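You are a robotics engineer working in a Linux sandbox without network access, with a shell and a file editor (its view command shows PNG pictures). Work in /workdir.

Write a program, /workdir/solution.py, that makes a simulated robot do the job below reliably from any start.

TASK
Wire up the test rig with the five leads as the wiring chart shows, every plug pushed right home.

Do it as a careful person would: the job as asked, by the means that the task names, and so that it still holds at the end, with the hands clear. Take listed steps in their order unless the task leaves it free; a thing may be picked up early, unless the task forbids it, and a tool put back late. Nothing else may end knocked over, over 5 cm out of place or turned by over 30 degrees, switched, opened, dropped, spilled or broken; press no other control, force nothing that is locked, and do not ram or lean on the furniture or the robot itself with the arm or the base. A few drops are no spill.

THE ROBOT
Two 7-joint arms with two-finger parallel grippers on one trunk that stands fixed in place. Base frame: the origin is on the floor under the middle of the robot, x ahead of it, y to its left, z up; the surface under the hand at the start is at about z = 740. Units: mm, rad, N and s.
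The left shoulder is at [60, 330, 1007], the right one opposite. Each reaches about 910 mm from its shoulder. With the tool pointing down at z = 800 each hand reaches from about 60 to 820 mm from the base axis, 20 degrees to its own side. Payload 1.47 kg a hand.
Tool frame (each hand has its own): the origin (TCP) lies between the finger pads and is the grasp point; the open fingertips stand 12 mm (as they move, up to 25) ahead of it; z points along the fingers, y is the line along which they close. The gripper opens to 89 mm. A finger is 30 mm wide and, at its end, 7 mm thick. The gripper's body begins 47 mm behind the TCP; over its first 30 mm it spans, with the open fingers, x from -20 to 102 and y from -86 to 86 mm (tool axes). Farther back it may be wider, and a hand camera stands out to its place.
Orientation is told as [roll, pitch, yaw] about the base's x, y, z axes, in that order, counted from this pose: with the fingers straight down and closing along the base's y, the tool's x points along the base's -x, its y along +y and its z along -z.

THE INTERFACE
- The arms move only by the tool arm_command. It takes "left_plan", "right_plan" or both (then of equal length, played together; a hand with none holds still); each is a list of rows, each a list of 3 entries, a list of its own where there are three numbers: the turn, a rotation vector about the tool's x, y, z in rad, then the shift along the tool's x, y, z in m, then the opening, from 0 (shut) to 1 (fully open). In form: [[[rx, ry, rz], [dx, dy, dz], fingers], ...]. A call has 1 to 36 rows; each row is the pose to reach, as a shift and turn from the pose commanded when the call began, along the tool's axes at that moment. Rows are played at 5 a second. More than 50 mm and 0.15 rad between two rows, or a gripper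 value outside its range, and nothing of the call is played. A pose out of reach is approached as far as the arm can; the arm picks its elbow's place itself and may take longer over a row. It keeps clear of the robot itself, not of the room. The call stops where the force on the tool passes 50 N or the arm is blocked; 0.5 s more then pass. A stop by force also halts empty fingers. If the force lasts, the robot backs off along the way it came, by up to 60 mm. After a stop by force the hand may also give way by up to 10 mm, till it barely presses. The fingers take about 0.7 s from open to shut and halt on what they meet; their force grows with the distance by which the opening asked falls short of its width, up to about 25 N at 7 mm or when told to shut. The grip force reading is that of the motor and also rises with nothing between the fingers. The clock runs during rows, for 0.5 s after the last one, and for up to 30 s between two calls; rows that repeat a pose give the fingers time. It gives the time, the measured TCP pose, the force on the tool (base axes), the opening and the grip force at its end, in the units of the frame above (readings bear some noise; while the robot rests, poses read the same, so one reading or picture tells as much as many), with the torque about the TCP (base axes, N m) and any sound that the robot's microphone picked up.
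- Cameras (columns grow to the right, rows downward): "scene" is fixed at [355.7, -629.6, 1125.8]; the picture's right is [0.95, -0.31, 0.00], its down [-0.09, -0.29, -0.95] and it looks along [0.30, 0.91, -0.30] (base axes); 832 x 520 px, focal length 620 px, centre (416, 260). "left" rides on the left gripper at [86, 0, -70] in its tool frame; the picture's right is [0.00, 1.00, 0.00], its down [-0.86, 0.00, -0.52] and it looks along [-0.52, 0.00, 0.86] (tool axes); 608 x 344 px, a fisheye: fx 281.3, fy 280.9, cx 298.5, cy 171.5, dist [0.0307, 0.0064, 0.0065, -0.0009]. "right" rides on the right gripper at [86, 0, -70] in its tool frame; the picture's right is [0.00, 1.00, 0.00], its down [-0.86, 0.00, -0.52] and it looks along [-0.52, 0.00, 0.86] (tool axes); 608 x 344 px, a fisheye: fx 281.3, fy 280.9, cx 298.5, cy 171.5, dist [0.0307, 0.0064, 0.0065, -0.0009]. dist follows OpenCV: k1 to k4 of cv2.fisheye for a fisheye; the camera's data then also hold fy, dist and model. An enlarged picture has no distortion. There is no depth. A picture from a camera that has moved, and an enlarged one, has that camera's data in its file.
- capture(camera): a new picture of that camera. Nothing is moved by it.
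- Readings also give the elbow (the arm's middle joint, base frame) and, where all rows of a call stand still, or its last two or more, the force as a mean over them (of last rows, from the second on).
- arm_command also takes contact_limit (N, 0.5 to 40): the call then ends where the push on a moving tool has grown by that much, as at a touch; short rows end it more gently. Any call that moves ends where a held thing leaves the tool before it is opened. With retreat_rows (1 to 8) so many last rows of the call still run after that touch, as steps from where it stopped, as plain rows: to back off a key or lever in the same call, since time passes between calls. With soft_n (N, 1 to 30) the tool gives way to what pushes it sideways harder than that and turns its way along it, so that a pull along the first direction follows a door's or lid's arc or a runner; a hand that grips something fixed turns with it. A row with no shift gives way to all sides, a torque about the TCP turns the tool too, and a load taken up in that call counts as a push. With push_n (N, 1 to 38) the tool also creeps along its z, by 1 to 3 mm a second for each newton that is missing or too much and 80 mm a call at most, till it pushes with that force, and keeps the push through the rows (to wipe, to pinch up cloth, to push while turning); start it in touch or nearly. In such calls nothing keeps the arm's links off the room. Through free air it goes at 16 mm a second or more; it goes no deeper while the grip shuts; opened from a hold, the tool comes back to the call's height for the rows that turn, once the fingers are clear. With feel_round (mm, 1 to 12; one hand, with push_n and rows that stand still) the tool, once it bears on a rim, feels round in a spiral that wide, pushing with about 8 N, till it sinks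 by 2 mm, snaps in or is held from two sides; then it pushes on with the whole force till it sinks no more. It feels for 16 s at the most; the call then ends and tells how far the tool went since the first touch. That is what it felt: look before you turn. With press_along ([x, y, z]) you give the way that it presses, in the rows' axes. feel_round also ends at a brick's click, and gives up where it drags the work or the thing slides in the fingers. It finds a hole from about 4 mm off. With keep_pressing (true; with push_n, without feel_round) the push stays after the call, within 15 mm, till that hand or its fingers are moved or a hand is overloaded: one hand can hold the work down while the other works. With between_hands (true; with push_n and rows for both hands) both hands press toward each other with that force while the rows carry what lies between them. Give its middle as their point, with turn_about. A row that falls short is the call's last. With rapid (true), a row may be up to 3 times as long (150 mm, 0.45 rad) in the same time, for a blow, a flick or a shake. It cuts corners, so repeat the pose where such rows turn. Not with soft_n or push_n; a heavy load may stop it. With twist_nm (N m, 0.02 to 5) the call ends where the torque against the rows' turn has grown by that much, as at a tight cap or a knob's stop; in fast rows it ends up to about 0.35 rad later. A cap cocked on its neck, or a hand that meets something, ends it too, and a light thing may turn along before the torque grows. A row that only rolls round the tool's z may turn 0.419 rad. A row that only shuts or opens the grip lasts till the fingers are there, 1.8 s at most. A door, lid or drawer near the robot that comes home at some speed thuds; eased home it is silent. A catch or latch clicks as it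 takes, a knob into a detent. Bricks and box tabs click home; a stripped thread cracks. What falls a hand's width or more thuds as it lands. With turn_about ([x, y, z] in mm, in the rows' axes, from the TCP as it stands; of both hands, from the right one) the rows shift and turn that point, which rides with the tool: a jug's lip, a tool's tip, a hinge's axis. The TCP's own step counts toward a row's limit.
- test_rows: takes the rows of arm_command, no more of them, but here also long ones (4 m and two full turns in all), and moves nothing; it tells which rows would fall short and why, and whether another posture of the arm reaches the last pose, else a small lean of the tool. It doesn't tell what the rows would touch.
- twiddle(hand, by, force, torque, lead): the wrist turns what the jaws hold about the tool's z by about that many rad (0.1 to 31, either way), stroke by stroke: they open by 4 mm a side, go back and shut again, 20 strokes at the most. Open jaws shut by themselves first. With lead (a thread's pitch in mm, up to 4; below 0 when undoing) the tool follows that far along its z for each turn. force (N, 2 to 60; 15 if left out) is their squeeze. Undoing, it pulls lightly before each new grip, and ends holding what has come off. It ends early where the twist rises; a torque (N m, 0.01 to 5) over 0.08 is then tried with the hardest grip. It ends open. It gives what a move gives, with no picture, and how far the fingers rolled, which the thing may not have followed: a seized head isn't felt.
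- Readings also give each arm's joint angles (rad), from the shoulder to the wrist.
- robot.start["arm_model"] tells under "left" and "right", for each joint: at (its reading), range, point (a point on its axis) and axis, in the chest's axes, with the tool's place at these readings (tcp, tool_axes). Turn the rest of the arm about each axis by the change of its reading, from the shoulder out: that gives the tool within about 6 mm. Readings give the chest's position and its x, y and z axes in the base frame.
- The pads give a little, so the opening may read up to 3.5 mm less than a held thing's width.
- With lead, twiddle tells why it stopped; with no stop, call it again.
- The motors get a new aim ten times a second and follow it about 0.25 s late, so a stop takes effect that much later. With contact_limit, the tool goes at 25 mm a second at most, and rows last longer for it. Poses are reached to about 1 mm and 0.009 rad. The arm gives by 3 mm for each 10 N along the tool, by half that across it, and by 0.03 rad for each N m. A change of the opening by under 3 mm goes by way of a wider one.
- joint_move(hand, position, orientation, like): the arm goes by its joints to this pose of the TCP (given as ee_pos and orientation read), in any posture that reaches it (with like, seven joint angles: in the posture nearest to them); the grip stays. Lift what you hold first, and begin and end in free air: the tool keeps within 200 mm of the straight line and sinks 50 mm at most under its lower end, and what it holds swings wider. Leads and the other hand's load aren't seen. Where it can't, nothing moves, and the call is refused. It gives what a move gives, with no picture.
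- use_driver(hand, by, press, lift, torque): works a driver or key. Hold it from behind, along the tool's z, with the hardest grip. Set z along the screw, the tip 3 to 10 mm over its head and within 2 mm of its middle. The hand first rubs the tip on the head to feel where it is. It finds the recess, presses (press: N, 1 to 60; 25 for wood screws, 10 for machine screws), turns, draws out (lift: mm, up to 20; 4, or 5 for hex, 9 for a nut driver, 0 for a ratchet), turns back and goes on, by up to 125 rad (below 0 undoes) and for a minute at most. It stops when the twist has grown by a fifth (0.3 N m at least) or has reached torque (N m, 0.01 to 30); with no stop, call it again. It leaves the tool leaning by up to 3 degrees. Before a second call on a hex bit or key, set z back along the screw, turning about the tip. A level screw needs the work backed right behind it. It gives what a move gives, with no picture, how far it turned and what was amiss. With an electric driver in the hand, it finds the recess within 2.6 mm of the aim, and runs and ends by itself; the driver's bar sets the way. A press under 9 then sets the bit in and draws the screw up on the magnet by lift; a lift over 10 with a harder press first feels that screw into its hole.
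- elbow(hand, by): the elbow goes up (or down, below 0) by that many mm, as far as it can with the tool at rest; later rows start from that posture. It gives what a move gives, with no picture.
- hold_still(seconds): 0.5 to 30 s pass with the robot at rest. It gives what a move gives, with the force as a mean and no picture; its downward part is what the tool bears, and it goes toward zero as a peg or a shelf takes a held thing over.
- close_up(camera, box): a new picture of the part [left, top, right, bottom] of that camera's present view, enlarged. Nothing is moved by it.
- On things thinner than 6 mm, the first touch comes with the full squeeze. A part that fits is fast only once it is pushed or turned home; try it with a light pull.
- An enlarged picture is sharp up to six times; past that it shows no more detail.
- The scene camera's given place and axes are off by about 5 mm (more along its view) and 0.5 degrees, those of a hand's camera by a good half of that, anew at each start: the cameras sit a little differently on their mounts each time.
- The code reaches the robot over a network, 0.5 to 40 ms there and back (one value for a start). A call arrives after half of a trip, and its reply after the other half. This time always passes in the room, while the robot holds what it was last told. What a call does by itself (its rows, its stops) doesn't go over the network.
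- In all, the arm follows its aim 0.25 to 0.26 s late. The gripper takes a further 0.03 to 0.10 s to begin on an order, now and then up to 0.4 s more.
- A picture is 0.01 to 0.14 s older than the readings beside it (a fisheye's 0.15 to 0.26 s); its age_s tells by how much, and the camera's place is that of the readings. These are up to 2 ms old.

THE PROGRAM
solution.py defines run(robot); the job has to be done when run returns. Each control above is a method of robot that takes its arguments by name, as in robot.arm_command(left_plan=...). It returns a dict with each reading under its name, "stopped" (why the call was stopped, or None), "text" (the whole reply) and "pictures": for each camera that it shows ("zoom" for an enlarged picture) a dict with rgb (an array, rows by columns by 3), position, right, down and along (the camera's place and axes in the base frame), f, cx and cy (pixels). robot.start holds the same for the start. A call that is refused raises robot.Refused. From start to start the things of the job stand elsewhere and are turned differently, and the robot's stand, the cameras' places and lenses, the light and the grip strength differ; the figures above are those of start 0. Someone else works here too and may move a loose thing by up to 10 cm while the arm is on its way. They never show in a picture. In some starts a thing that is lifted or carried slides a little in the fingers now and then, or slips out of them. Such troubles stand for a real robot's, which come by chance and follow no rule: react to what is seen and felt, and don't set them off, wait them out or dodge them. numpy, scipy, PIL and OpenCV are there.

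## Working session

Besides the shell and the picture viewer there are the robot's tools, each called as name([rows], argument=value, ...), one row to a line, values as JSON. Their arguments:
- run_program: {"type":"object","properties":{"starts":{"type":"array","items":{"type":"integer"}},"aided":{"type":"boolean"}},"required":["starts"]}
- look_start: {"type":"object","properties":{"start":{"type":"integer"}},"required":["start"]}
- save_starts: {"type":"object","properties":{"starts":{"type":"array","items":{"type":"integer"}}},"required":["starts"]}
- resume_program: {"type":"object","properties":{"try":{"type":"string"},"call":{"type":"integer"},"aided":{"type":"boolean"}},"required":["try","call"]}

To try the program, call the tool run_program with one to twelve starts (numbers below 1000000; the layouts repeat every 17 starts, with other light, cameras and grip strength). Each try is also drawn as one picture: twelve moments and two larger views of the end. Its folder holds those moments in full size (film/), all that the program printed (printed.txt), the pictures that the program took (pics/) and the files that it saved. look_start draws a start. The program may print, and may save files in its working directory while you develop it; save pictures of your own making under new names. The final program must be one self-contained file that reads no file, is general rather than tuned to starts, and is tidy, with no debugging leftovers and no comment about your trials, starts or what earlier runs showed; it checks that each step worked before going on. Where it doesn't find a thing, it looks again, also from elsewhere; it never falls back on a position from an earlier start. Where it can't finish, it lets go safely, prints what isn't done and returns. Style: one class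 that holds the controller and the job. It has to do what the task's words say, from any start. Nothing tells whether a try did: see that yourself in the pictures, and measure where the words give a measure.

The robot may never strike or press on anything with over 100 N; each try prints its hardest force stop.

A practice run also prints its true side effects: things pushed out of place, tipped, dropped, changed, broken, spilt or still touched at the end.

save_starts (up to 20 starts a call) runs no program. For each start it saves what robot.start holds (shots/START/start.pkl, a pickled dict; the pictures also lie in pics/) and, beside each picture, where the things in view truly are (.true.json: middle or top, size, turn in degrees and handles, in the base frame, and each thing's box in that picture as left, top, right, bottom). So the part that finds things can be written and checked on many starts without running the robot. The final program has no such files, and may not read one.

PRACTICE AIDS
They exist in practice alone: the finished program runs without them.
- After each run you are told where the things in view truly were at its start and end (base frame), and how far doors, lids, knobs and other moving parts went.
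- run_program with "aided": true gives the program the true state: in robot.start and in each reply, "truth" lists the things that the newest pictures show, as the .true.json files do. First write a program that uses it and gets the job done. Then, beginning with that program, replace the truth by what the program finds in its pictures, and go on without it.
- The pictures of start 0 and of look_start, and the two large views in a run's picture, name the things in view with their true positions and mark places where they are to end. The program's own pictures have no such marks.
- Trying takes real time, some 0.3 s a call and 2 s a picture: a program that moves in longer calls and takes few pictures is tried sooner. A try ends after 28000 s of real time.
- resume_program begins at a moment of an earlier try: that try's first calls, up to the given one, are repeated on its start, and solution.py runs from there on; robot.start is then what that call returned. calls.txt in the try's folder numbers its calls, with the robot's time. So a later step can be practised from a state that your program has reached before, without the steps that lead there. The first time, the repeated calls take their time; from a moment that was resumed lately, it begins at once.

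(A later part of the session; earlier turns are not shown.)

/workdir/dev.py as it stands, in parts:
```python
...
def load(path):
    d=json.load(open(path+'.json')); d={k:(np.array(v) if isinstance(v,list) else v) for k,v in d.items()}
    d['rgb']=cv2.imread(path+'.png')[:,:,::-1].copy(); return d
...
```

```bash
cd /workdir; mkdir -p src; cat > src/a_head.py <<'E'
"""Wire up the test rig: five leads, ten plugs, each pushed home as the chart shows."""
import itertools

import cv2
import numpy as np
from scipy.ndimage import gaussian_filter1d
from scipy.optimize import least_squares
from scipy.spatial.transform import Rotation

# Lengths are mm and angles rad. The rig's frame has its origin on the bench under the 12 V
# socket, x into the sockets and y to the left.
BENCH_Z = 740.0
SOCKET_HEIGHT = 34.0
SOCKETS = {  # name: (y in the rig's frame, kind)
    "12 V": (0, "power"), "24 V": (-42, "power"),
    "FUSE IN": (-104, "power"), "FUSE OUT": (-146, "power"),
    "POWER": (-208, "power"), "MOTOR": (-250, "motor"), "DATA": (-292, "signal"),
    "MOTOR IN": (-354, "motor"),
    "SPEED": (-416, "signal"), "AUX 1": (-458, "signal"), "AUX 2": (-500, "signal"),
    "RADIO OUT": (-562, "signal"),
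}
CHART = [("12 V", "FUSE IN"), ("FUSE OUT", "POWER"), ("MOTOR", "MOTOR IN"),
         ("DATA", "SPEED"), ("AUX 2", "RADIO OUT")]
RIM = {"power": (19.7, 16.1), "motor": (22.1, 12.5), "signal": (20.1, 12.5)}  # width, height
WALL_Y = 92.0  # the wall beside the bench, in the rig's frame

HANDS = ("left", "right")
TOOL_DOWN = np.diag([-1.0, 1.0, -1.0])
CAMERA_MOUNT = np.array([86.0, 0.0, -70.0])
MAX_OPENING = 89.0
HUB = {"left": (450.0, 230.0, 1030.0), "right": (450.0, -150.0, 1030.0)}
PARK = {"left": (400.0, 300.0, 1080.0), "right": (400.0, -400.0, 1080.0)}
# Postures at the hub. The last joint has a gap in its range just where the hand faces the
# rig, so there are postures on either side of it.
POSTURES = {
    "left": [(1.3, 0.5, -1.5, 2.2, 0.6, 1.2, 2.9), (1.5, 1.1, -1.9, 2.2, 1.0, 1.6, 2.5),
             (0.25, -0.2, 0.0, 2.0, 0.0, 1.3, -2.9)],
    "right": [(0.4, -0.2, 0.0, 2.0, 0.0, 1.3, -2.7), (-1.0, 0.4, 1.5, 2.1, -0.4, 1.2, -2.4),
              (1.6, 0.8, -1.7, 2.1, 0.8, 1.4, 2.8)],
}
UP = np.array([0.0, 0.0, 1.0])


class Trouble(Exception):
    """A step did not work out."""


def turned(vector):
    """The rotation matrix of a rotation vector."""
    return cv2.Rodrigues(np.asarray(vector, float))[0]


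def turn_of(matrix):
    """The rotation vector of a rotation matrix."""
    return Rotation.from_matrix(matrix).as_rotvec()


def axes_of(yaw, pitch=0.0, roll=0.0):
    """Axes turned by roll, pitch and yaw about x, y and z, in that order."""
    return turned((0, 0, yaw)) @ turned((0, pitch, 0)) @ turned((roll, 0, 0))


def tool_axes(yaw, pitch=0.0, roll=0.0):
    return axes_of(yaw, pitch, roll) @ TOOL_DOWN


def wrapped(angle):
    return (angle + np.pi) % (2 * np.pi) - np.pi


def project(view, points):
    """Pixels of base-frame points in an enlarged (undistorted) picture."""
    local = (np.asarray(points, float) - view["position"]) @ view["axes"].T
    return view["centre"] + view["f"] * local[..., :2] / np.maximum(local[..., 2:], 1e-3)


def sample(image, pixels):
    """Bilinear samples of an image at a 2-D array of pixels."""
    pixels = np.asarray(pixels, np.float32)
    return cv2.remap(image, pixels[..., 0], pixels[..., 1], cv2.INTER_LINEAR,
                     borderMode=cv2.BORDER_REPLICATE)


def inside(view, pixels, margin=0):
    size = np.array(view["rgb"].shape[1::-1]) - 1
    return ((pixels >= margin) & (pixels <= size - margin)).all(axis=-1)


def remounted(view, error):
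    """The view with a shift (mm) and turn (rad) of the camera on its mount applied."""
    return dict(view, position=view["position"] + error[:3] @ view["axes"],
                axes=turned(error[3:]) @ view["axes"])


E
cat > src/b_arm.py <<'E'
class Wiring:
    """The controller and the job."""

    def __init__(self, robot):
        self.robot = robot
        self.state = robot.start
        self.model = {hand: self.read_model(robot.start, hand) for hand in HANDS}
        self.aim = {hand: self.pose(hand) for hand in HANDS}
        self.opening = {hand: MAX_OPENING for hand in HANDS}
        self.mount = {hand: np.zeros(6) for hand in HANDS}
        self.rig = {}  # hand: x, y, z and yaw of the rig as that hand's camera sees it
        self.wall = 480.0  # a cautious value until the rig is found

    # ---------------------------------------------------------------- arm model

    @staticmethod
    def read_model(start, hand):
        model = {key: np.array(value, float) for key, value in start["arm_model"][hand].items()}
        origin, axes = np.array(start["chest position"]), np.array(start["chest axes"])
        return {"at": model["at"], "range": model["range"],
                "point": origin + model["point"] @ axes, "tcp": origin + model["tcp"] @ axes,
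                "axis": model["axis"] @ axes / np.linalg.norm(model["axis"], axis=1)[:, None],
                "tool": (model["tool_axes"] @ axes).T}

    def forward(self, hand, joints):
        """TCP, tool axes, joint points and joint axes at these joint angles."""
        model = self.model[hand]
        turn, shift = np.eye(3), np.zeros(3)
        points, axes = np.zeros((7, 3)), np.zeros((7, 3))
        for i in range(7):
            point, axis = model["point"][i], model["axis"][i]
            points[i], axes[i] = turn @ point + shift, turn @ axis
            step = turned(axis * (joints[i] - model["at"][i]))
            shift = shift + turn @ (point - step @ point)
            turn = turn @ step
        return turn @ model["tcp"] + shift, turn @ model["tool"], points, axes

    def ik_step(self, hand, joints, position, axes):
        """One least-motion step toward a pose, the way the robot's own controller takes it."""
        low, high = self.model[hand]["range"].T
        tcp, tool, points, joint_axes = self.forward(hand, joints)
        jacobian = np.vstack([np.cross(joint_axes, tcp - points).T / 1000, joint_axes.T])
        error = np.r_[(position - tcp) / 1000, turn_of(axes @ tool.T)]
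        free, fixed = np.ones(7), np.zeros(7)
        for _ in range(2):
            part = jacobian * free
            step = fixed + part.T @ np.linalg.solve(part @ part.T + 2e-6 * np.eye(6),
                                                    error - jacobian @ fixed)
            over = (joints + step < low) | (joints + step > high)
            if not over.any():
                break
            fixed = np.where(over, np.clip(joints + step, low, high) - joints, 0)
            free = np.where(over, 0.0, 1.0)
        step *= min(1.0, 0.3 / max(np.abs(step).max(), 1e-9))
        return np.clip(joints + step, low, high)

    def wall_gap(self, hand, joints):
        """The least distance of elbow, wrist and gripper from the wall."""
        tcp, tool, points, _ = self.forward(hand, joints)
        return min(self.wall - points[3, 1] - 135, self.wall - points[4, 1] - 80,
                   self.hand_gap(tcp, tool))

    def hand_gap(self, tcp, tool):
        """The distance of the half-shut gripper and its camera from the wall."""
        outline = np.array([(x, side * y, z) for side in (-1, 1) for x, y, z in
                            ((15, 70, -70), (-15, 70, -70), (35, 52, -120), (-35, 52, -120),
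                             (104, 18, -65), (-64, 20, -110), (0, 50, -250))])
        return self.wall - (tcp + outline @ tool.T)[:, 1].max()

    def rehearse(self, hand, joints, poses):
        """The arm's strain along straight moves through the poses (None if it would fall
        short or come near the wall) and its joint angles at the end."""
        joints = np.array(joints, float)
        strain = 0.0
        for position, axes in poses:
            start, start_axes, _, _ = self.forward(hand, joints)
            turn = turn_of(axes @ start_axes.T)
            count = int(1 + max(np.linalg.norm(position - start) / 20, np.linalg.norm(turn) / 0.08))
            for part in np.r_[np.arange(1, count + 1) / count, 1, 1]:
                joints = self.ik_step(hand, joints, start + part * (position - start),
                                      turned(part * turn) @ start_axes)
                gap = self.wall_gap(hand, joints)
                elbow = self.forward(hand, joints)[2][3]
                if gap < 4 or elbow[2] < 960:
                    return None, joints
                strain = max(strain, 1 - gap / 30, (1090 - elbow[2]) / 100,
                             (abs(joints[6]) - 2.9) / 0.2, (1.0 - joints[3]) / 0.3)
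            tcp, tool, _, _ = self.forward(hand, joints)
            if np.linalg.norm(tcp - position) > 1 or np.linalg.norm(turn_of(axes @ tool.T)) > 0.01:
                return None, joints
        return strain, joints

    def hub_postures(self, hand):
        for seed in POSTURES[hand]:
            joints = np.array(seed)
            for _ in range(25):
                joints = self.ik_step(hand, joints, np.array(HUB[hand]), TOOL_DOWN)
            yield joints

    def best_posture(self, hand, poses):
        """(strain, posture at the hub) from which the poses are best reached, or None."""
        found = [(self.rehearse(hand, joints, poses)[0], joints) for joints in self.hub_postures(hand)]
        return min((item for item in found if item[0] is not None), key=lambda item: item[0],
                   default=None)

    # ---------------------------------------------------------------- motion

    def pose(self, hand):
        roll, pitch, yaw = self.state[hand + "_orientation"]
        return np.array(self.state[hand + "_ee_pos"], float), tool_axes(yaw, pitch, roll)

    def joints(self, hand):
        return np.array(self.state[hand + "_joint angles"], float)

    def force(self, hand):
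        return np.array(self.state[hand + "_force"], float)

    def move(self, hand, position=None, axes=None, opening=None, pace=35.0, rest=1, **options):
        """A straight move, `pace` mm a row, then `rest` still rows. True unless it was stopped."""
        start, start_axes = self.aim[hand]
        position = start if position is None else np.asarray(position, float)
        axes = start_axes if axes is None else axes
        if opening is not None:
            self.opening[hand] = opening
        shift, turn = start_axes.T @ (position - start), turn_of(start_axes.T @ axes)
        count = int(max(np.ceil(np.linalg.norm(shift) / pace), np.ceil(np.linalg.norm(turn) / 0.12), 1))
        if count + rest > 36:
            middle = (start + position) / 2, start_axes @ turned(turn / 2)
            return (self.move(hand, *middle, pace=pace, rest=0, **options)
                    and self.move(hand, position, axes, pace=pace, rest=rest, **options))
        parts = np.r_[np.arange(1, count + 1) / count, np.ones(rest)]
        rows = [[(part * turn).tolist(), (part * shift / 1000).tolist(),
                 self.opening[hand] / MAX_OPENING] for part in parts]
        self.state = self.robot.arm_command(**{hand + "_plan": rows}, **options)
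        stopped = bool(self.state["stopped"])
        self.aim[hand] = self.pose(hand) if stopped else (position, axes)
        return not stopped

    def travel(self, hand, position, axes=None, **options):
        """A move through free air that has to arrive."""
        if not self.move(hand, position, axes, **options):
            raise Trouble(f"the {hand} arm was stopped: {self.state['stopped']}")
        if np.linalg.norm(self.pose(hand)[0] - self.aim[hand][0]) > 6:
            self.aim[hand] = self.pose(hand)
            raise Trouble(f"the {hand} arm fell short")

    def rise(self, hand, height):
        position = self.aim[hand][0]
        if position[2] < height - 1:
            self.travel(hand, np.r_[position[:2], height], rest=0)

    def take_posture(self, hand, joints):
        """Change the arm's posture at the hub, far from the wall and the rig."""
        self.rise(hand, 900)
        hub = np.array(HUB[hand])
        if self.rehearse(hand, self.joints(hand), [(hub, self.aim[hand][1])])[0] is not None:
            self.travel(hand, hub)
        self.state = self.robot.joint_move(hand=hand, position=hub.tolist(), orientation=[0.0, 0.0, 0.0],
                                           like=joints.tolist())
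        self.aim[hand] = self.pose(hand) if self.state["stopped"] else (hub, TOOL_DOWN)
        if self.state["stopped"]:
            raise Trouble(f"the {hand} arm was stopped: {self.state['stopped']}")

    def prepare(self, hand, poses):
        """Bring the arm into a posture from which it can pass through the poses."""
        other = HANDS[hand == "left"]
        if np.linalg.norm(self.aim[other][0] - PARK[other]) > 20:
            self.park(other)
        self.rise(hand, 870)
        strain = self.rehearse(hand, self.joints(hand), poses)[0]
        if strain is not None and strain < 0.4:
            return
        best = self.best_posture(hand, poses)
        if best is None and strain is None:
            raise Trouble(f"the {hand} arm cannot get there")
        if strain is None or (best is not None and best[0] < strain - 0.2):
            self.take_posture(hand, best[1])

    def park(self, hand):
        self.rise(hand, 900)
        goal = [(np.array(PARK[hand]), TOOL_DOWN)]
        if self.rehearse(hand, self.joints(hand), goal)[0] is None:
            self.take_posture(hand, self.best_posture(hand, goal)[1])
        self.travel(hand, *goal[0], rest=0)

    # ---------------------------------------------------------------- cameras

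    def look(self, hand, box):
        """An enlarged picture of the hand's camera, taken at rest, with its mount error applied."""
        picture = self.robot.close_up(camera=hand, box=[int(edge) for edge in box])["pictures"]["zoom"]
        tcp, tool = self.pose(hand)
        raw = {"rgb": picture["rgb"].astype(np.float32), "f": picture["f"],
               "centre": np.array([picture["cx"], picture["cy"]]),
               "position": tcp + tool @ CAMERA_MOUNT,
               "axes": np.array([picture["right"], picture["down"], picture["along"]]),
               "tcp": tcp, "tool": tool, "opening": self.state[hand + "_opening"]}
        return dict(remounted(raw, self.mount[hand]), raw=raw)

    def look_from(self, hand, position, axes, box, opening=None):
        self.prepare(hand, [(position, axes)])
        self.travel(hand, position, axes, opening=opening, rest=6)
        return self.look(hand, box)

E
cat > src/c_rig.py <<'E'
    # ---------------------------------------------------------------- finding the rig

    @staticmethod
    def from_rig(rig, points):
        return np.asarray(points, float) @ axes_of(rig[3]).T + rig[:3]

    @staticmethod
    def to_rig(rig, points):
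        return (np.asarray(points, float) - rig[:3]) @ axes_of(rig[3])

    def spot_rig(self, view):
        """The rig's rough pose, from its red, green and purple modules; None if not in view."""
        red, green, blue = np.moveaxis(cv2.GaussianBlur(view["rgb"], (0, 0), 1.0) + 3, -1, 0)
        modules = [((red > 1.7 * green) & (red > 1.7 * blue), -170, -80),
                   ((green > 1.2 * red) & (green > 1.12 * blue), -524, -392),
                   ((blue > 1.3 * green) & (red > 1.08 * green), -586, -538)]

        def scores(poses):
            total = []
            for mask, low, high in modules:
                across = np.linspace(low + 4, high - 4, 5)
                on = [(x, y, z) for y in across for x, z in ((0, 10), (0, 20), (3, 56), (60, 56))]
                off = ([(-12, y, 0) for y in across] + [(85, y, 56) for y in across]
                       + [(x, y, 56) for x in (10, 30, 50) for y in (low - 8, high + 8)])
                local = np.array(on + off, float)
                cos, sin = np.cos(poses[:, 2:]), np.sin(poses[:, 2:])
                points = np.stack([poses[:, :1] + cos * local[:, 0] - sin * local[:, 1],
                                   poses[:, 1:2] + sin * local[:, 0] + cos * local[:, 1],
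                                   BENCH_Z + local[:, 2] + 0 * cos], axis=-1)
                pixels = project(view, points)
                hits = sample(mask.astype(np.float32), pixels) * inside(view, pixels)
                total.append(hits[:, :len(on)].mean(axis=1) - hits[:, len(on):].mean(axis=1))
            return np.mean(total, axis=0)

        best, span = np.array([630.0, 420.0, 0.0]), np.array([200.0, 180.0, 0.3])
        for counts in ((41, 37, 13), (15, 15, 15)):
            grid = [np.linspace(-1, 1, count) for count in counts]
            poses = best + span * np.array(list(itertools.product(*grid)))
            values = scores(poses)
            best, span = poses[values > values.max() - 0.02].mean(axis=0), np.array([14, 14, 0.06])
        return np.array([best[0], best[1], BENCH_Z, best[2]]) if values.max() > 0.45 else None

    def rim_image(self, view, rig, name, half, step):
        """The rig's face round a socket, seen square on, bright where it has the rim's colour."""
        y, kind = SOCKETS[name]
        across, up = np.meshgrid(np.arange(-half[0], half[0] + step / 2, step),
                                 np.arange(-half[1], half[1] + step / 2, step))
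        local = np.stack([0 * up, y + across, SOCKET_HEIGHT + up], axis=-1)
        patch = sample(view["rgb"], project(view, self.from_rig(rig, local)))
        red, green, blue = np.moveaxis(patch, -1, 0)
        return {"power": green - blue / 2, "motor": red - blue, "signal": patch.min(axis=-1)}[kind]

    def find_sockets(self, view, rig, reach, names=SOCKETS):
        """{name: pixel of its middle} of the sockets found within `reach` of their expected places."""
        step, matches = 0.25, {}
        for name in names:
            y, kind = SOCKETS[name]
            if inside(view, project(view, self.from_rig(rig, (0, y, SOCKET_HEIGHT))), 10):
                width, height = (2 * round(size / step / 2) + 1 for size in RIM[kind])
                ring = np.pad(np.pad(np.zeros((height - 22, width - 22)), 11, constant_values=1), 6)
                half = [reach + step * (size // 2) for size in ring.shape[::-1]]
                matches[name] = cv2.matchTemplate(self.rim_image(view, rig, name, half, step),
                                                  ring.astype(np.float32), cv2.TM_CCOEFF_NORMED)
        if not matches:
            return {}
        near = np.ones((25, 25), np.uint8)
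        together = sum(np.maximum(cv2.dilate(match, near), 0) ** 4 for match in matches.values())
        row, column = np.argwhere(together >= together.max() - 1e-6).mean(axis=0)
        found = {}
        for name, match in matches.items():
            rows, columns = np.indices(match.shape)
            match = np.where(np.hypot(rows - row, columns - column) < 30, match, 0)
            if match.max() > 0.72:
                up, across = np.array(np.unravel_index(match.argmax(), match.shape)) * step - reach
                shifted = np.r_[self.from_rig(rig, (0, across, up)), rig[3]]
                middle = self.rim_middle(view, shifted, name)
                if middle is not None:
                    found[name] = project(view, middle)
        return found

    def rim_middle(self, view, rig, name):
        """A socket's middle, from the four outer edges of its rim; None unless all are there."""
        y, kind = SOCKETS[name]
        size, step = np.array(RIM[kind]), 0.05
        half = np.round(size / 2 + 3)
        corners = [(0, y + a * (size[0] / 2 + 1), SOCKET_HEIGHT + b * (size[1] / 2 + 1))
                   for a in (-1, 1) for b in (-1, 1)]
        if not inside(view, project(view, self.from_rig(rig, corners))).all():
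            return None
        image = self.rim_image(view, rig, name, half, step)
        middle = []
        for axis in (0, 1):
            places = np.arange(image.shape[1 - axis]) * step - half[axis]
            band = np.abs(np.arange(image.shape[axis]) * step - half[1 - axis]) < 0.3 * size[1 - axis]
            slope = gaussian_filter1d(np.compress(band, image, axis).mean(axis=axis), 3, order=1)
            edges = []
            for side in (-1, 1):
                rise = np.where(np.abs(places - side * size[axis] / 2) < 1.5, -side * slope, 0)
                weight = np.maximum(rise - 0.4 * rise.max(), 0)
                if rise.max() <= 0:
                    return None
                edges.append(weight @ places / weight.sum())
            if abs(edges[1] - edges[0] - size[axis]) > 0.1 * size[axis]:
                return None
            middle.append(np.mean(edges))
        return self.from_rig(rig, (0, y + middle[0], SOCKET_HEIGHT + middle[1]))

    def adjust(self, hand, sightings, rough):
        """Fit the camera's mount error and the rig's pose to the sightings; the rms miss in mm."""
        def misses(values):
            parts = [values[:3] / 3, values[3:6] / 0.01, (values[6:] - rough) / (20, 20, 0.5, 0.05)]
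            for raw, found in sightings:
                view = remounted(raw, values[:6])
                points = self.from_rig(values[6:], [(0, SOCKETS[name][0], SOCKET_HEIGHT) for name in found])
                scale = np.linalg.norm(points - view["position"], axis=1)[:, None] / view["f"]
                parts.append(((project(view, points) - list(found.values())) * scale / 0.15).ravel())
            return np.concatenate(parts)

        fit = least_squares(misses, np.r_[self.mount[hand], self.rig[hand]], loss="soft_l1", f_scale=2.0,
                            x_scale=[1, 1, 1, 0.005, 0.005, 0.005, 1, 1, 1, 0.005])
        self.mount[hand], self.rig[hand] = fit.x[:6], fit.x[6:]
        return 0.15 * np.sqrt(np.mean(fit.fun[10:] ** 2))

    def calibrate(self, hand, rough):
        """Look at the sockets from several sides to learn where the rig and the camera truly are."""
        middle = {"left": -250, "right": -510}[hand]
        stances = [(0, 210, 0.0, -0.3), (-70, 150, -0.35, -0.05), (70, 150, 0.35, -0.05),
                   (0, 125, 0.0, -0.5), (130 if hand == "left" else 40, 190, 0.0, -0.2),
                   (-30, 170, 0.2, -0.35), (30, 170, -0.2, -0.15)]
        self.rig[hand], sightings = rough, []
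        for aside, distance, yaw, pitch in stances:
            rig = self.rig[hand]
            yaw *= -1 if hand == "left" else 1
            axes = tool_axes(rig[3] + yaw, pitch)
            target = self.from_rig(rig, (0, middle + aside, SOCKET_HEIGHT))
            position = target - axes @ (CAMERA_MOUNT + distance * np.array([-0.48, 0, 0.877]))
            position[2] = max(position[2], BENCH_Z + 120)
            try:
                view = self.look_from(hand, position, axes, (168, 40, 428, 300), MAX_OPENING)
            except Trouble:
                continue
            found = self.find_sockets(view, rig, 10 if sightings else 20)
            if len(found) >= 2:
                sightings.append((view["raw"], found))
                miss = self.adjust(hand, sightings, rough)
                if len(sightings) >= 5 and miss < 0.4:
                    return True
        return len(sightings) >= 3 and miss < 0.5

    def find_rig(self):
        for position, pitch in (((430, 180, 1100), -0.25), ((500, 120, 1120), -0.3), ((380, 240, 1080), -0.2)):
            view = self.look_from("left", np.array(position, float), tool_axes(0, pitch),
                                  (60, 0, 540, 344), MAX_OPENING)
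            rough = self.spot_rig(view)
            if rough is not None and self.calibrate("left", rough):
                self.wall = self.from_rig(self.rig["left"], (0, WALL_Y, 0))[1]
                return
        raise Trouble("the test rig was not found")

E
cat > src/dbg.py <<'E'

import pickle as _pk, time as _time
np.set_printoptions(precision=2, suppress=True, linewidth=170)
_LOG = []
_look, _move = Wiring.look, Wiring.move
def _look2(self, hand, box):
    import inspect
    v = _look(self, hand, box)
    tag = [f.function for f in inspect.stack()[1:5]]
    _LOG.append(dict(tag=tag, hand=hand, raw=dict(v["raw"], rgb=cv2.imencode('.png', v["rgb"].astype(np.uint8))[1]), mount=self.mount[hand].copy(), rig=self.rig.get(hand), t=self.state["t"], truth=getattr(self, 'last_truth', None), note=getattr(self, 'note', None)))
    with open('log.pkl', 'ab') as f: _pk.dump(_LOG[-1], f)
    print('   [look', len(_LOG) - 1, tag[0], tag[1], 't', self.state['t'], ']')
    return v
Wiring.look = _look2
class _Spy:
    def __init__(s, r): s.r = r; s.start = r.start; s.Refused = r.Refused; s.owner = None
    def __getattr__(s, n):
        f = getattr(s.r, n)
        def g(**kw):
            out = f(**kw)
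            if 'truth' in out and s.owner is not None and n == 'close_up': s.owner.last_truth = out['truth']
            if n != 'close_up':
                extra = [x for x in out['text'].split('\n') if not x.startswith(('t:', 'left_', 'right_', 'chest', 'left joints', 'right joints', 'stops so', 'hardest'))]
                if extra: print('      >', out.get('t'), n, extra)
            if n == 'joint_move': print('      jm', kw['hand'], np.array(kw['like']), np.array(out[kw['hand'] + '_joint angles']))
            return out
        return g
E
cat > src/t_collect.py <<'E'

def run(robot):
    spy = _Spy(robot); w = Wiring(spy); spy.owner = w
    w.find_rig()
    print('left', w.rig['left'], w.mount['left'] * [1, 1, 1, 100, 100, 100])
    rig = w.rig['left']
    truth = {}
    for y in (-130, -450):
        w.note = 'survey'
        w.look_from('left', w.from_rig(rig, (-146, y, 282)), tool_axes(rig[3], 0.1), (158, 0, 438, 280), MAX_OPENING)
        for t in w.last_truth:
            if 'plug' in t['name']: truth[tuple(t['centre'])] = t
    w.note = None
    print(w.calibrate('right', rig))
    print('right', w.rig['right'], w.mount['right'] * [1, 1, 1, 100, 100, 100])
    T = list(truth.values())
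    C = np.array([t['centre'] for t in T])
    for colour, sock, nose, width in (('yellow', 'FUSE OUT', 12, 17), ('orange', 'MOTOR', 9, 20), ('white', 'DATA', 9, 16)):
        cands = [t for t in T if colour in t['name'] and 0 < t['centre'][1] < rig[1] - 30 and t['tilt'] == 90]
        cands.sort(key=lambda t: -np.sort(np.linalg.norm(C - t['centre'], axis=1))[1] + 0.2 * abs(t['centre'][1] - rig[1] - SOCKETS[sock][0]))
        if not cands: continue
        t = cands[0]
        yaw = np.radians(t['yaw'] + 90); ax = np.array([np.cos(yaw), np.sin(yaw), 0]); R = tool_axes(yaw, -0.04)
        front = np.array(t['centre']) + ax * (t['size'][2] / 2 - nose)
        G = front - 19 * ax - R[:, 2] * 20.6
        try:
            w.prepare('left', [(G + UP * 100, R), (G, R)])
            w.travel('left', G + UP * 100, R, opening=width + 12, rest=0)
            w.travel('left', G + UP * 35, rest=6)
            w.note = ('hover', t); w.look('left', (218, 100, 378, 260))
            if not w.move('left', G, pace=8, contact_limit=4): 
                w.move('left', G + UP * 60); continue
            w.move('left', opening=0, rest=2)
            print('closed', w.state['left_opening'], w.state['left_gripper_force'])
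            w.note = ('closed', t, w.pose('left'))
            w.travel('left', G + UP * 45, pace=15, rest=6)
            w.look('left', (246, 180, 350, 284))
            w.travel('left', G + UP * 0.5, pace=15); w.move('left', opening=width + 8, rest=2); w.travel('left', G + UP * 100)
        except Trouble as e:
            print('trouble', e)
E
cat src/a_head.py src/b_arm.py src/c_rig.py src/dbg.py src/t_collect.py > solution.py; python3 - <<'E'
import pickle, numpy as np, time
import solution as S
class R: pass
for s in [0,1,7]:
    r=R(); r.start=pickle.load(open(f'shots/{s}/start.pkl','rb'))
    w=S.Wiring(r)
    for h in S.HANDS:
        for q in w.hub_postures(h): print(h,q,w.forward(h,q)[0],w.forward(h,q)[2][3],w.wall_gap(h,q))
    t=time.time(); print(w.rehearse('left',w.joints('left'),[(np.array([430,180,1100.]),S.tool_axes(0,-0.25))]),time.time()-t)
    print(w.best_posture('left',[(np.array([430,180,1100.]),S.tool_axes(0,-0.25))]))
E
```

```text
left [ 2.06  0.65 -2.1   2.09  0.55  1.44  2.91] [ 450.  230. 1030.] [  27.84  171.81 1257.19] 173.19238996470858
left [ 1.71  1.09 -2.09  2.04  0.9   1.76  2.61] [ 450.  230. 1030.] [  71.11   78.43 1165.84] 179.99999719999994
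left [ 0.25 -0.26  0.    2.13  0.    1.27 -2.89] [ 450.  230. 1030.] [  37.24  335.72 1303.85] 9.283784606637425
right [ 0.42 -0.17  0.02  2.04  0.    1.27 -2.71] [ 450. -150. 1030.] [  62.87 -327.92 1304.78] 559.9999979
right [-1.45  0.41  2.06  2.02 -0.37  1.34 -2.4 ] [ 450. -150. 1030.] [ 117.44 -417.61 1285.76] 559.9999979
right [ 1.95  0.83 -1.98  1.98  0.75  1.57  2.96] [ 450. -150. 1030.] [  28.94 -124.35 1220.11] 469.3492557489798
(None, array([ 0.68, -0.52, -0.3 ,  2.05, -0.16,  1.55, -2.73])) 0.0018146038055419922
(0.0, array([ 1.71,  1.09, -2.09,  2.04,  0.9 ,  1.76,  2.61]))
left [ 2.05  0.64 -2.1   2.09  0.55  1.44  2.91] [ 450.  230. 1030.] [  27.85  171.84 1257.15] 173.15516732788598
left [ 1.71  1.09 -2.09  2.04  0.9   1.76  2.61] [ 450.  230. 1030.] [  71.14   78.42 1165.79] 179.99995850001096
left [ 0.25 -0.26  0.    2.13  0.    1.27 -2.89] [ 450.  230. 1030.] [  37.2   335.59 1303.72] 9.408614904560523
right [ 0.42 -0.17  0.02  2.04  0.    1.27 -2.71] [ 450. -150. 1030.] [  62.84 -327.95 1304.65] 560.0000011249994
right [-1.45  0.41  2.06  2.02 -0.37  1.34 -2.4 ] [ 450. -150. 1030.] [ 117.37 -417.53 1285.68] 560.0000011249995
right [ 1.95  0.83 -1.98  1.98  0.74  1.57  2.96] [ 450. -150. 1030.] [  28.9  -124.42 1219.95] 469.42063279335514
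(np.float64(0.12462616502135233), array([-1.51, -1.46,  0.72,  2.04,  1.16,  2.03,  2.57])) 0.03280448913574219
(0.0, array([ 1.71,  1.09, -2.09,  2.04,  0.9 ,  1.76,  2.61]))
left [ 2.06  0.65 -2.1   2.09  0.55  1.44  2.91] [ 450.  230. 1030.] [  27.73  171.83 1257.13] 173.17092578002837
left [ 1.71  1.09 -2.09  2.04  0.9   1.76  2.61] [ 450.  230. 1030.] [  70.99   78.44 1165.78] 179.9999799500028
left [ 0.25 -0.26  0.    2.13  0.    1.27 -2.89] [ 450.  230. 1030.] [  37.15  335.79 1303.75] 9.208118217076503
right [ 0.42 -0.17  0.02  2.04  0.    1.27 -2.71] [ 450. -150. 1030.] [  62.77 -327.87 1304.63] 559.9999929500013
right [-1.45  0.41  2.06  2.02 -0.37  1.34 -2.4 ] [ 450. -150. 1030.] [ 117.29 -417.53 1285.65] 559.9999929500016
right [ 1.95  0.83 -1.98  1.98  0.74  1.57  2.96] [ 450. -150. 1030.] [  28.94 -124.35 1219.97] 469.3476490711852
(np.float64(0.4816384697307763), array([-0.82, -0.83,  0.82,  2.12,  0.61,  1.4 ,  3.  ])) 0.012090921401977539
(0.0, array([ 1.71,  1.09, -2.09,  2.04,  0.9 ,  1.76,  2.61]))
```

```bash
cd /workdir; ls; ls src runs; wc -l src/*; cat src/a_head.py src/b_arm.py
```

```text
ba0.py
ba1.py
base.py
dev.py
iktest.py
mont.py
pics
runs
shots
solution.py
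src
start0
tmp
runs:
002_start1
003_start0
004_start0
005_start0
006_start0
007_start0

src:
a_head.py
b_arm.py
c_rig.py
dbg.py
t_collect.py
   94 src/a_head.py
  203 src/b_arm.py
  159 src/c_rig.py
   27 src/dbg.py
   40 src/t_collect.py
  523 total
"""Wire up the test rig: five leads, ten plugs, each pushed home as the chart shows."""
import itertools

import cv2
import numpy as np
from scipy.ndimage import gaussian_filter1d
from scipy.optimize import least_squares
from scipy.spatial.transform import Rotation

# Lengths are mm and angles rad. The rig's frame has its origin on the bench under the 12 V
# socket, x into the sockets and y to the left.
BENCH_Z = 740.0
SOCKET_HEIGHT = 34.0
SOCKETS = {  # name: (y in the rig's frame, kind)
    "12 V": (0, "power"), "24 V": (-42, "power"),
    "FUSE IN": (-104, "power"), "FUSE OUT": (-146, "power"),
    "POWER": (-208, "power"), "MOTOR": (-250, "motor"), "DATA": (-292, "signal"),
    "MOTOR IN": (-354, "motor"),
    "SPEED": (-416, "signal"), "AUX 1": (-458, "signal"), "AUX 2": (-500, "signal"),
    "RADIO OUT": (-562, "signal"),
}
CHART = [("12 V", "FUSE IN"), ("FUSE OUT", "POWER"), ("MOTOR", "MOTOR IN"),
         ("DATA", "SPEED"), ("AUX 2", "RADIO OUT")]
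RIM = {"power": (19.7, 16.1), "motor": (22.1, 12.5), "signal": (20.1, 12.5)}  # width, height
WALL_Y = 92.0  # the wall beside the bench, in the rig's frame

HANDS = ("left", "right")
TOOL_DOWN = np.diag([-1.0, 1.0, -1.0])
CAMERA_MOUNT = np.array([86.0, 0.0, -70.0])
MAX_OPENING = 89.0
HUB = {"left": (450.0, 230.0, 1030.0), "right": (450.0, -150.0, 1030.0)}
PARK = {"left": (400.0, 300.0, 1080.0), "right": (400.0, -400.0, 1080.0)}
# Postures at the hub. The last joint has a gap in its range just where the hand faces the
# rig, so there are postures on either side of it.
POSTURES = {
    "left": [(1.3, 0.5, -1.5, 2.2, 0.6, 1.2, 2.9), (1.5, 1.1, -1.9, 2.2, 1.0, 1.6, 2.5),
             (0.25, -0.2, 0.0, 2.0, 0.0, 1.3, -2.9)],
    "right": [(0.4, -0.2, 0.0, 2.0, 0.0, 1.3, -2.7), (-1.0, 0.4, 1.5, 2.1, -0.4, 1.2, -2.4),
              (1.6, 0.8, -1.7, 2.1, 0.8, 1.4, 2.8)],
}
UP = np.array([0.0, 0.0, 1.0])


class Trouble(Exception):
    """A step did not work out."""


def turned(vector):
    """The rotation matrix of a rotation vector."""
    return cv2.Rodrigues(np.asarray(vector, float))[0]


def turn_of(matrix):
    """The rotation vector of a rotation matrix."""
    return Rotation.from_matrix(matrix).as_rotvec()


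def axes_of(yaw, pitch=0.0, roll=0.0):
    """Axes turned by roll, pitch and yaw about x, y and z, in that order."""
    return turned((0, 0, yaw)) @ turned((0, pitch, 0)) @ turned((roll, 0, 0))


def tool_axes(yaw, pitch=0.0, roll=0.0):
    return axes_of(yaw, pitch, roll) @ TOOL_DOWN


def wrapped(angle):
    return (angle + np.pi) % (2 * np.pi) - np.pi


def project(view, points):
    """Pixels of base-frame points in an enlarged (undistorted) picture."""
    local = (np.asarray(points, float) - view["position"]) @ view["axes"].T
    return view["centre"] + view["f"] * local[..., :2] / np.maximum(local[..., 2:], 1e-3)


def sample(image, pixels):
    """Bilinear samples of an image at a 2-D array of pixels."""
    pixels = np.asarray(pixels, np.float32)
    return cv2.remap(image, pixels[..., 0], pixels[..., 1], cv2.INTER_LINEAR,
                     borderMode=cv2.BORDER_REPLICATE)


def inside(view, pixels, margin=0):
    size = np.array(view["rgb"].shape[1::-1]) - 1
    return ((pixels >= margin) & (pixels <= size - margin)).all(axis=-1)


def remounted(view, error):
    """The view with a shift (mm) and turn (rad) of the camera on its mount applied."""
    return dict(view, position=view["position"] + error[:3] @ view["axes"],
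                axes=turned(error[3:]) @ view["axes"])


class Wiring:
    """The controller and the job."""

    def __init__(self, robot):
        self.robot = robot
        self.state = robot.start
        self.model = {hand: self.read_model(robot.start, hand) for hand in HANDS}
        self.aim = {hand: self.pose(hand) for hand in HANDS}
        self.opening = {hand: MAX_OPENING for hand in HANDS}
        self.mount = {hand: np.zeros(6) for hand in HANDS}
        self.rig = {}  # hand: x, y, z and yaw of the rig as that hand's camera sees it
        self.wall = 480.0  # a cautious value until the rig is found

    # ---------------------------------------------------------------- arm model

    @staticmethod
    def read_model(start, hand):
        model = {key: np.array(value, float) for key, value in start["arm_model"][hand].items()}
        origin, axes = np.array(start["chest position"]), np.array(start["chest axes"])
        return {"at": model["at"], "range": model["range"],
                "point": origin + model["point"] @ axes, "tcp": origin + model["tcp"] @ axes,
                "axis": model["axis"] @ axes / np.linalg.norm(model["axis"], axis=1)[:, None],
                "tool": (model["tool_axes"] @ axes).T}

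    def forward(self, hand, joints):
        """TCP, tool axes, joint points and joint axes at these joint angles."""
        model = self.model[hand]
        turn, shift = np.eye(3), np.zeros(3)
        points, axes = np.zeros((7, 3)), np.zeros((7, 3))
        for i in range(7):
            point, axis = model["point"][i], model["axis"][i]
            points[i], axes[i] = turn @ point + shift, turn @ axis
            step = turned(axis * (joints[i] - model["at"][i]))
            shift = shift + turn @ (point - step @ point)
            turn = turn @ step
        return turn @ model["tcp"] + shift, turn @ model["tool"], points, axes

    def ik_step(self, hand, joints, position, axes):
        """One least-motion step toward a pose, the way the robot's own controller takes it."""
        low, high = self.model[hand]["range"].T
        tcp, tool, points, joint_axes = self.forward(hand, joints)
        jacobian = np.vstack([np.cross(joint_axes, tcp - points).T / 1000, joint_axes.T])
        error = np.r_[(position - tcp) / 1000, turn_of(axes @ tool.T)]
        free, fixed = np.ones(7), np.zeros(7)
        for _ in range(2):
            part = jacobian * free
            step = fixed + part.T @ np.linalg.solve(part @ part.T + 2e-6 * np.eye(6),
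                                                    error - jacobian @ fixed)
            over = (joints + step < low) | (joints + step > high)
            if not over.any():
                break
            fixed = np.where(over, np.clip(joints + step, low, high) - joints, 0)
            free = np.where(over, 0.0, 1.0)
        step *= min(1.0, 0.3 / max(np.abs(step).max(), 1e-9))
        return np.clip(joints + step, low, high)

    def wall_gap(self, hand, joints):
        """The least distance of elbow, wrist and gripper from the wall."""
        tcp, tool, points, _ = self.forward(hand, joints)
        return min(self.wall - points[3, 1] - 135, self.wall - points[4, 1] - 80,
                   self.hand_gap(tcp, tool))

    def hand_gap(self, tcp, tool):
        """The distance of the half-shut gripper and its camera from the wall."""
        outline = np.array([(x, side * y, z) for side in (-1, 1) for x, y, z in
                            ((15, 70, -70), (-15, 70, -70), (35, 52, -120), (-35, 52, -120),
                             (104, 18, -65), (-64, 20, -110), (0, 50, -250))])
        return self.wall - (tcp + outline @ tool.T)[:, 1].max()

    def rehearse(self, hand, joints, poses):
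        """The arm's strain along straight moves through the poses (None if it would fall
        short or come near the wall) and its joint angles at the end."""
        joints = np.array(joints, float)
        strain = 0.0
        for position, axes in poses:
            start, start_axes, _, _ = self.forward(hand, joints)
            turn = turn_of(axes @ start_axes.T)
            count = int(1 + max(np.linalg.norm(position - start) / 20, np.linalg.norm(turn) / 0.08))
            for part in np.r_[np.arange(1, count + 1) / count, 1, 1]:
                joints = self.ik_step(hand, joints, start + part * (position - start),
                                      turned(part * turn) @ start_axes)
                gap = self.wall_gap(hand, joints)
                elbow = self.forward(hand, joints)[2][3]
                if gap < 4 or elbow[2] < 960:
                    return None, joints
                strain = max(strain, 1 - gap / 30, (1090 - elbow[2]) / 100,
                             (abs(joints[6]) - 2.9) / 0.2, (1.0 - joints[3]) / 0.3)
            tcp, tool, _, _ = self.forward(hand, joints)
            if np.linalg.norm(tcp - position) > 1 or np.linalg.norm(turn_of(axes @ tool.T)) > 0.01:
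                return None, joints
        return strain, joints

    def hub_postures(self, hand):
        for seed in POSTURES[hand]:
            joints = np.array(seed)
            for _ in range(25):
                joints = self.ik_step(hand, joints, np.array(HUB[hand]), TOOL_DOWN)
            yield joints

    def best_posture(self, hand, poses):
        """(strain, posture at the hub) from which the poses are best reached, or None."""
        found = [(self.rehearse(hand, joints, poses)[0], joints) for joints in self.hub_postures(hand)]
        return min((item for item in found if item[0] is not None), key=lambda item: item[0],
                   default=None)

    # ---------------------------------------------------------------- motion

    def pose(self, hand):
        roll, pitch, yaw = self.state[hand + "_orientation"]
        return np.array(self.state[hand + "_ee_pos"], float), tool_axes(yaw, pitch, roll)

    def joints(self, hand):
        return np.array(self.state[hand + "_joint angles"], float)

    def force(self, hand):
        return np.array(self.state[hand + "_force"], float)

    def move(self, hand, position=None, axes=None, opening=None, pace=35.0, rest=1, **options):
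        """A straight move, `pace` mm a row, then `rest` still rows. True unless it was stopped."""
        start, start_axes = self.aim[hand]
        position = start if position is None else np.asarray(position, float)
        axes = start_axes if axes is None else axes
        if opening is not None:
            self.opening[hand] = opening
        shift, turn = start_axes.T @ (position - start), turn_of(start_axes.T @ axes)
        count = int(max(np.ceil(np.linalg.norm(shift) / pace), np.ceil(np.linalg.norm(turn) / 0.12), 1))
        if count + rest > 36:
            middle = (start + position) / 2, start_axes @ turned(turn / 2)
            return (self.move(hand, *middle, pace=pace, rest=0, **options)
                    and self.move(hand, position, axes, pace=pace, rest=rest, **options))
        parts = np.r_[np.arange(1, count + 1) / count, np.ones(rest)]
        rows = [[(part * turn).tolist(), (part * shift / 1000).tolist(),
                 self.opening[hand] / MAX_OPENING] for part in parts]
        self.state = self.robot.arm_command(**{hand + "_plan": rows}, **options)
        stopped = bool(self.state["stopped"])
        self.aim[hand] = self.pose(hand) if stopped else (position, axes)
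        return not stopped

    def travel(self, hand, position, axes=None, **options):
        """A move through free air that has to arrive."""
        if not self.move(hand, position, axes, **options):
            raise Trouble(f"the {hand} arm was stopped: {self.state['stopped']}")
        if np.linalg.norm(self.pose(hand)[0] - self.aim[hand][0]) > 6:
            self.aim[hand] = self.pose(hand)
            raise Trouble(f"the {hand} arm fell short")

    def rise(self, hand, height):
        position = self.aim[hand][0]
        if position[2] < height - 1:
            self.travel(hand, np.r_[position[:2], height], rest=0)

    def take_posture(self, hand, joints):
        """Change the arm's posture at the hub, far from the wall and the rig."""
        self.rise(hand, 900)
        hub = np.array(HUB[hand])
        if self.rehearse(hand, self.joints(hand), [(hub, self.aim[hand][1])])[0] is not None:
            self.travel(hand, hub)
        self.state = self.robot.joint_move(hand=hand, position=hub.tolist(), orientation=[0.0, 0.0, 0.0],
                                           like=joints.tolist())
        self.aim[hand] = self.pose(hand) if self.state["stopped"] else (hub, TOOL_DOWN)
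        if self.state["stopped"]:
            raise Trouble(f"the {hand} arm was stopped: {self.state['stopped']}")

    def prepare(self, hand, poses):
        """Bring the arm into a posture from which it can pass through the poses."""
        other = HANDS[hand == "left"]
        if np.linalg.norm(self.aim[other][0] - PARK[other]) > 20:
            self.park(other)
        self.rise(hand, 870)
        strain = self.rehearse(hand, self.joints(hand), poses)[0]
        if strain is not None and strain < 0.4:
            return
        best = self.best_posture(hand, poses)
        if best is None and strain is None:
            raise Trouble(f"the {hand} arm cannot get there")
        if strain is None or (best is not None and best[0] < strain - 0.2):
            self.take_posture(hand, best[1])

    def park(self, hand):
        self.rise(hand, 900)
        goal = [(np.array(PARK[hand]), TOOL_DOWN)]
        if self.rehearse(hand, self.joints(hand), goal)[0] is None:
            self.take_posture(hand, self.best_posture(hand, goal)[1])
        self.travel(hand, *goal[0], rest=0)

    # ---------------------------------------------------------------- cameras

    def look(self, hand, box):
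        """An enlarged picture of the hand's camera, taken at rest, with its mount error applied."""
        picture = self.robot.close_up(camera=hand, box=[int(edge) for edge in box])["pictures"]["zoom"]
        tcp, tool = self.pose(hand)
        raw = {"rgb": picture["rgb"].astype(np.float32), "f": picture["f"],
               "centre": np.array([picture["cx"], picture["cy"]]),
               "position": tcp + tool @ CAMERA_MOUNT,
               "axes": np.array([picture["right"], picture["down"], picture["along"]]),
               "tcp": tcp, "tool": tool, "opening": self.state[hand + "_opening"]}
        return dict(remounted(raw, self.mount[hand]), raw=raw)

    def look_from(self, hand, position, axes, box, opening=None):
        self.prepare(hand, [(position, axes)])
        self.travel(hand, position, axes, opening=opening, rest=6)
        return self.look(hand, box)
```

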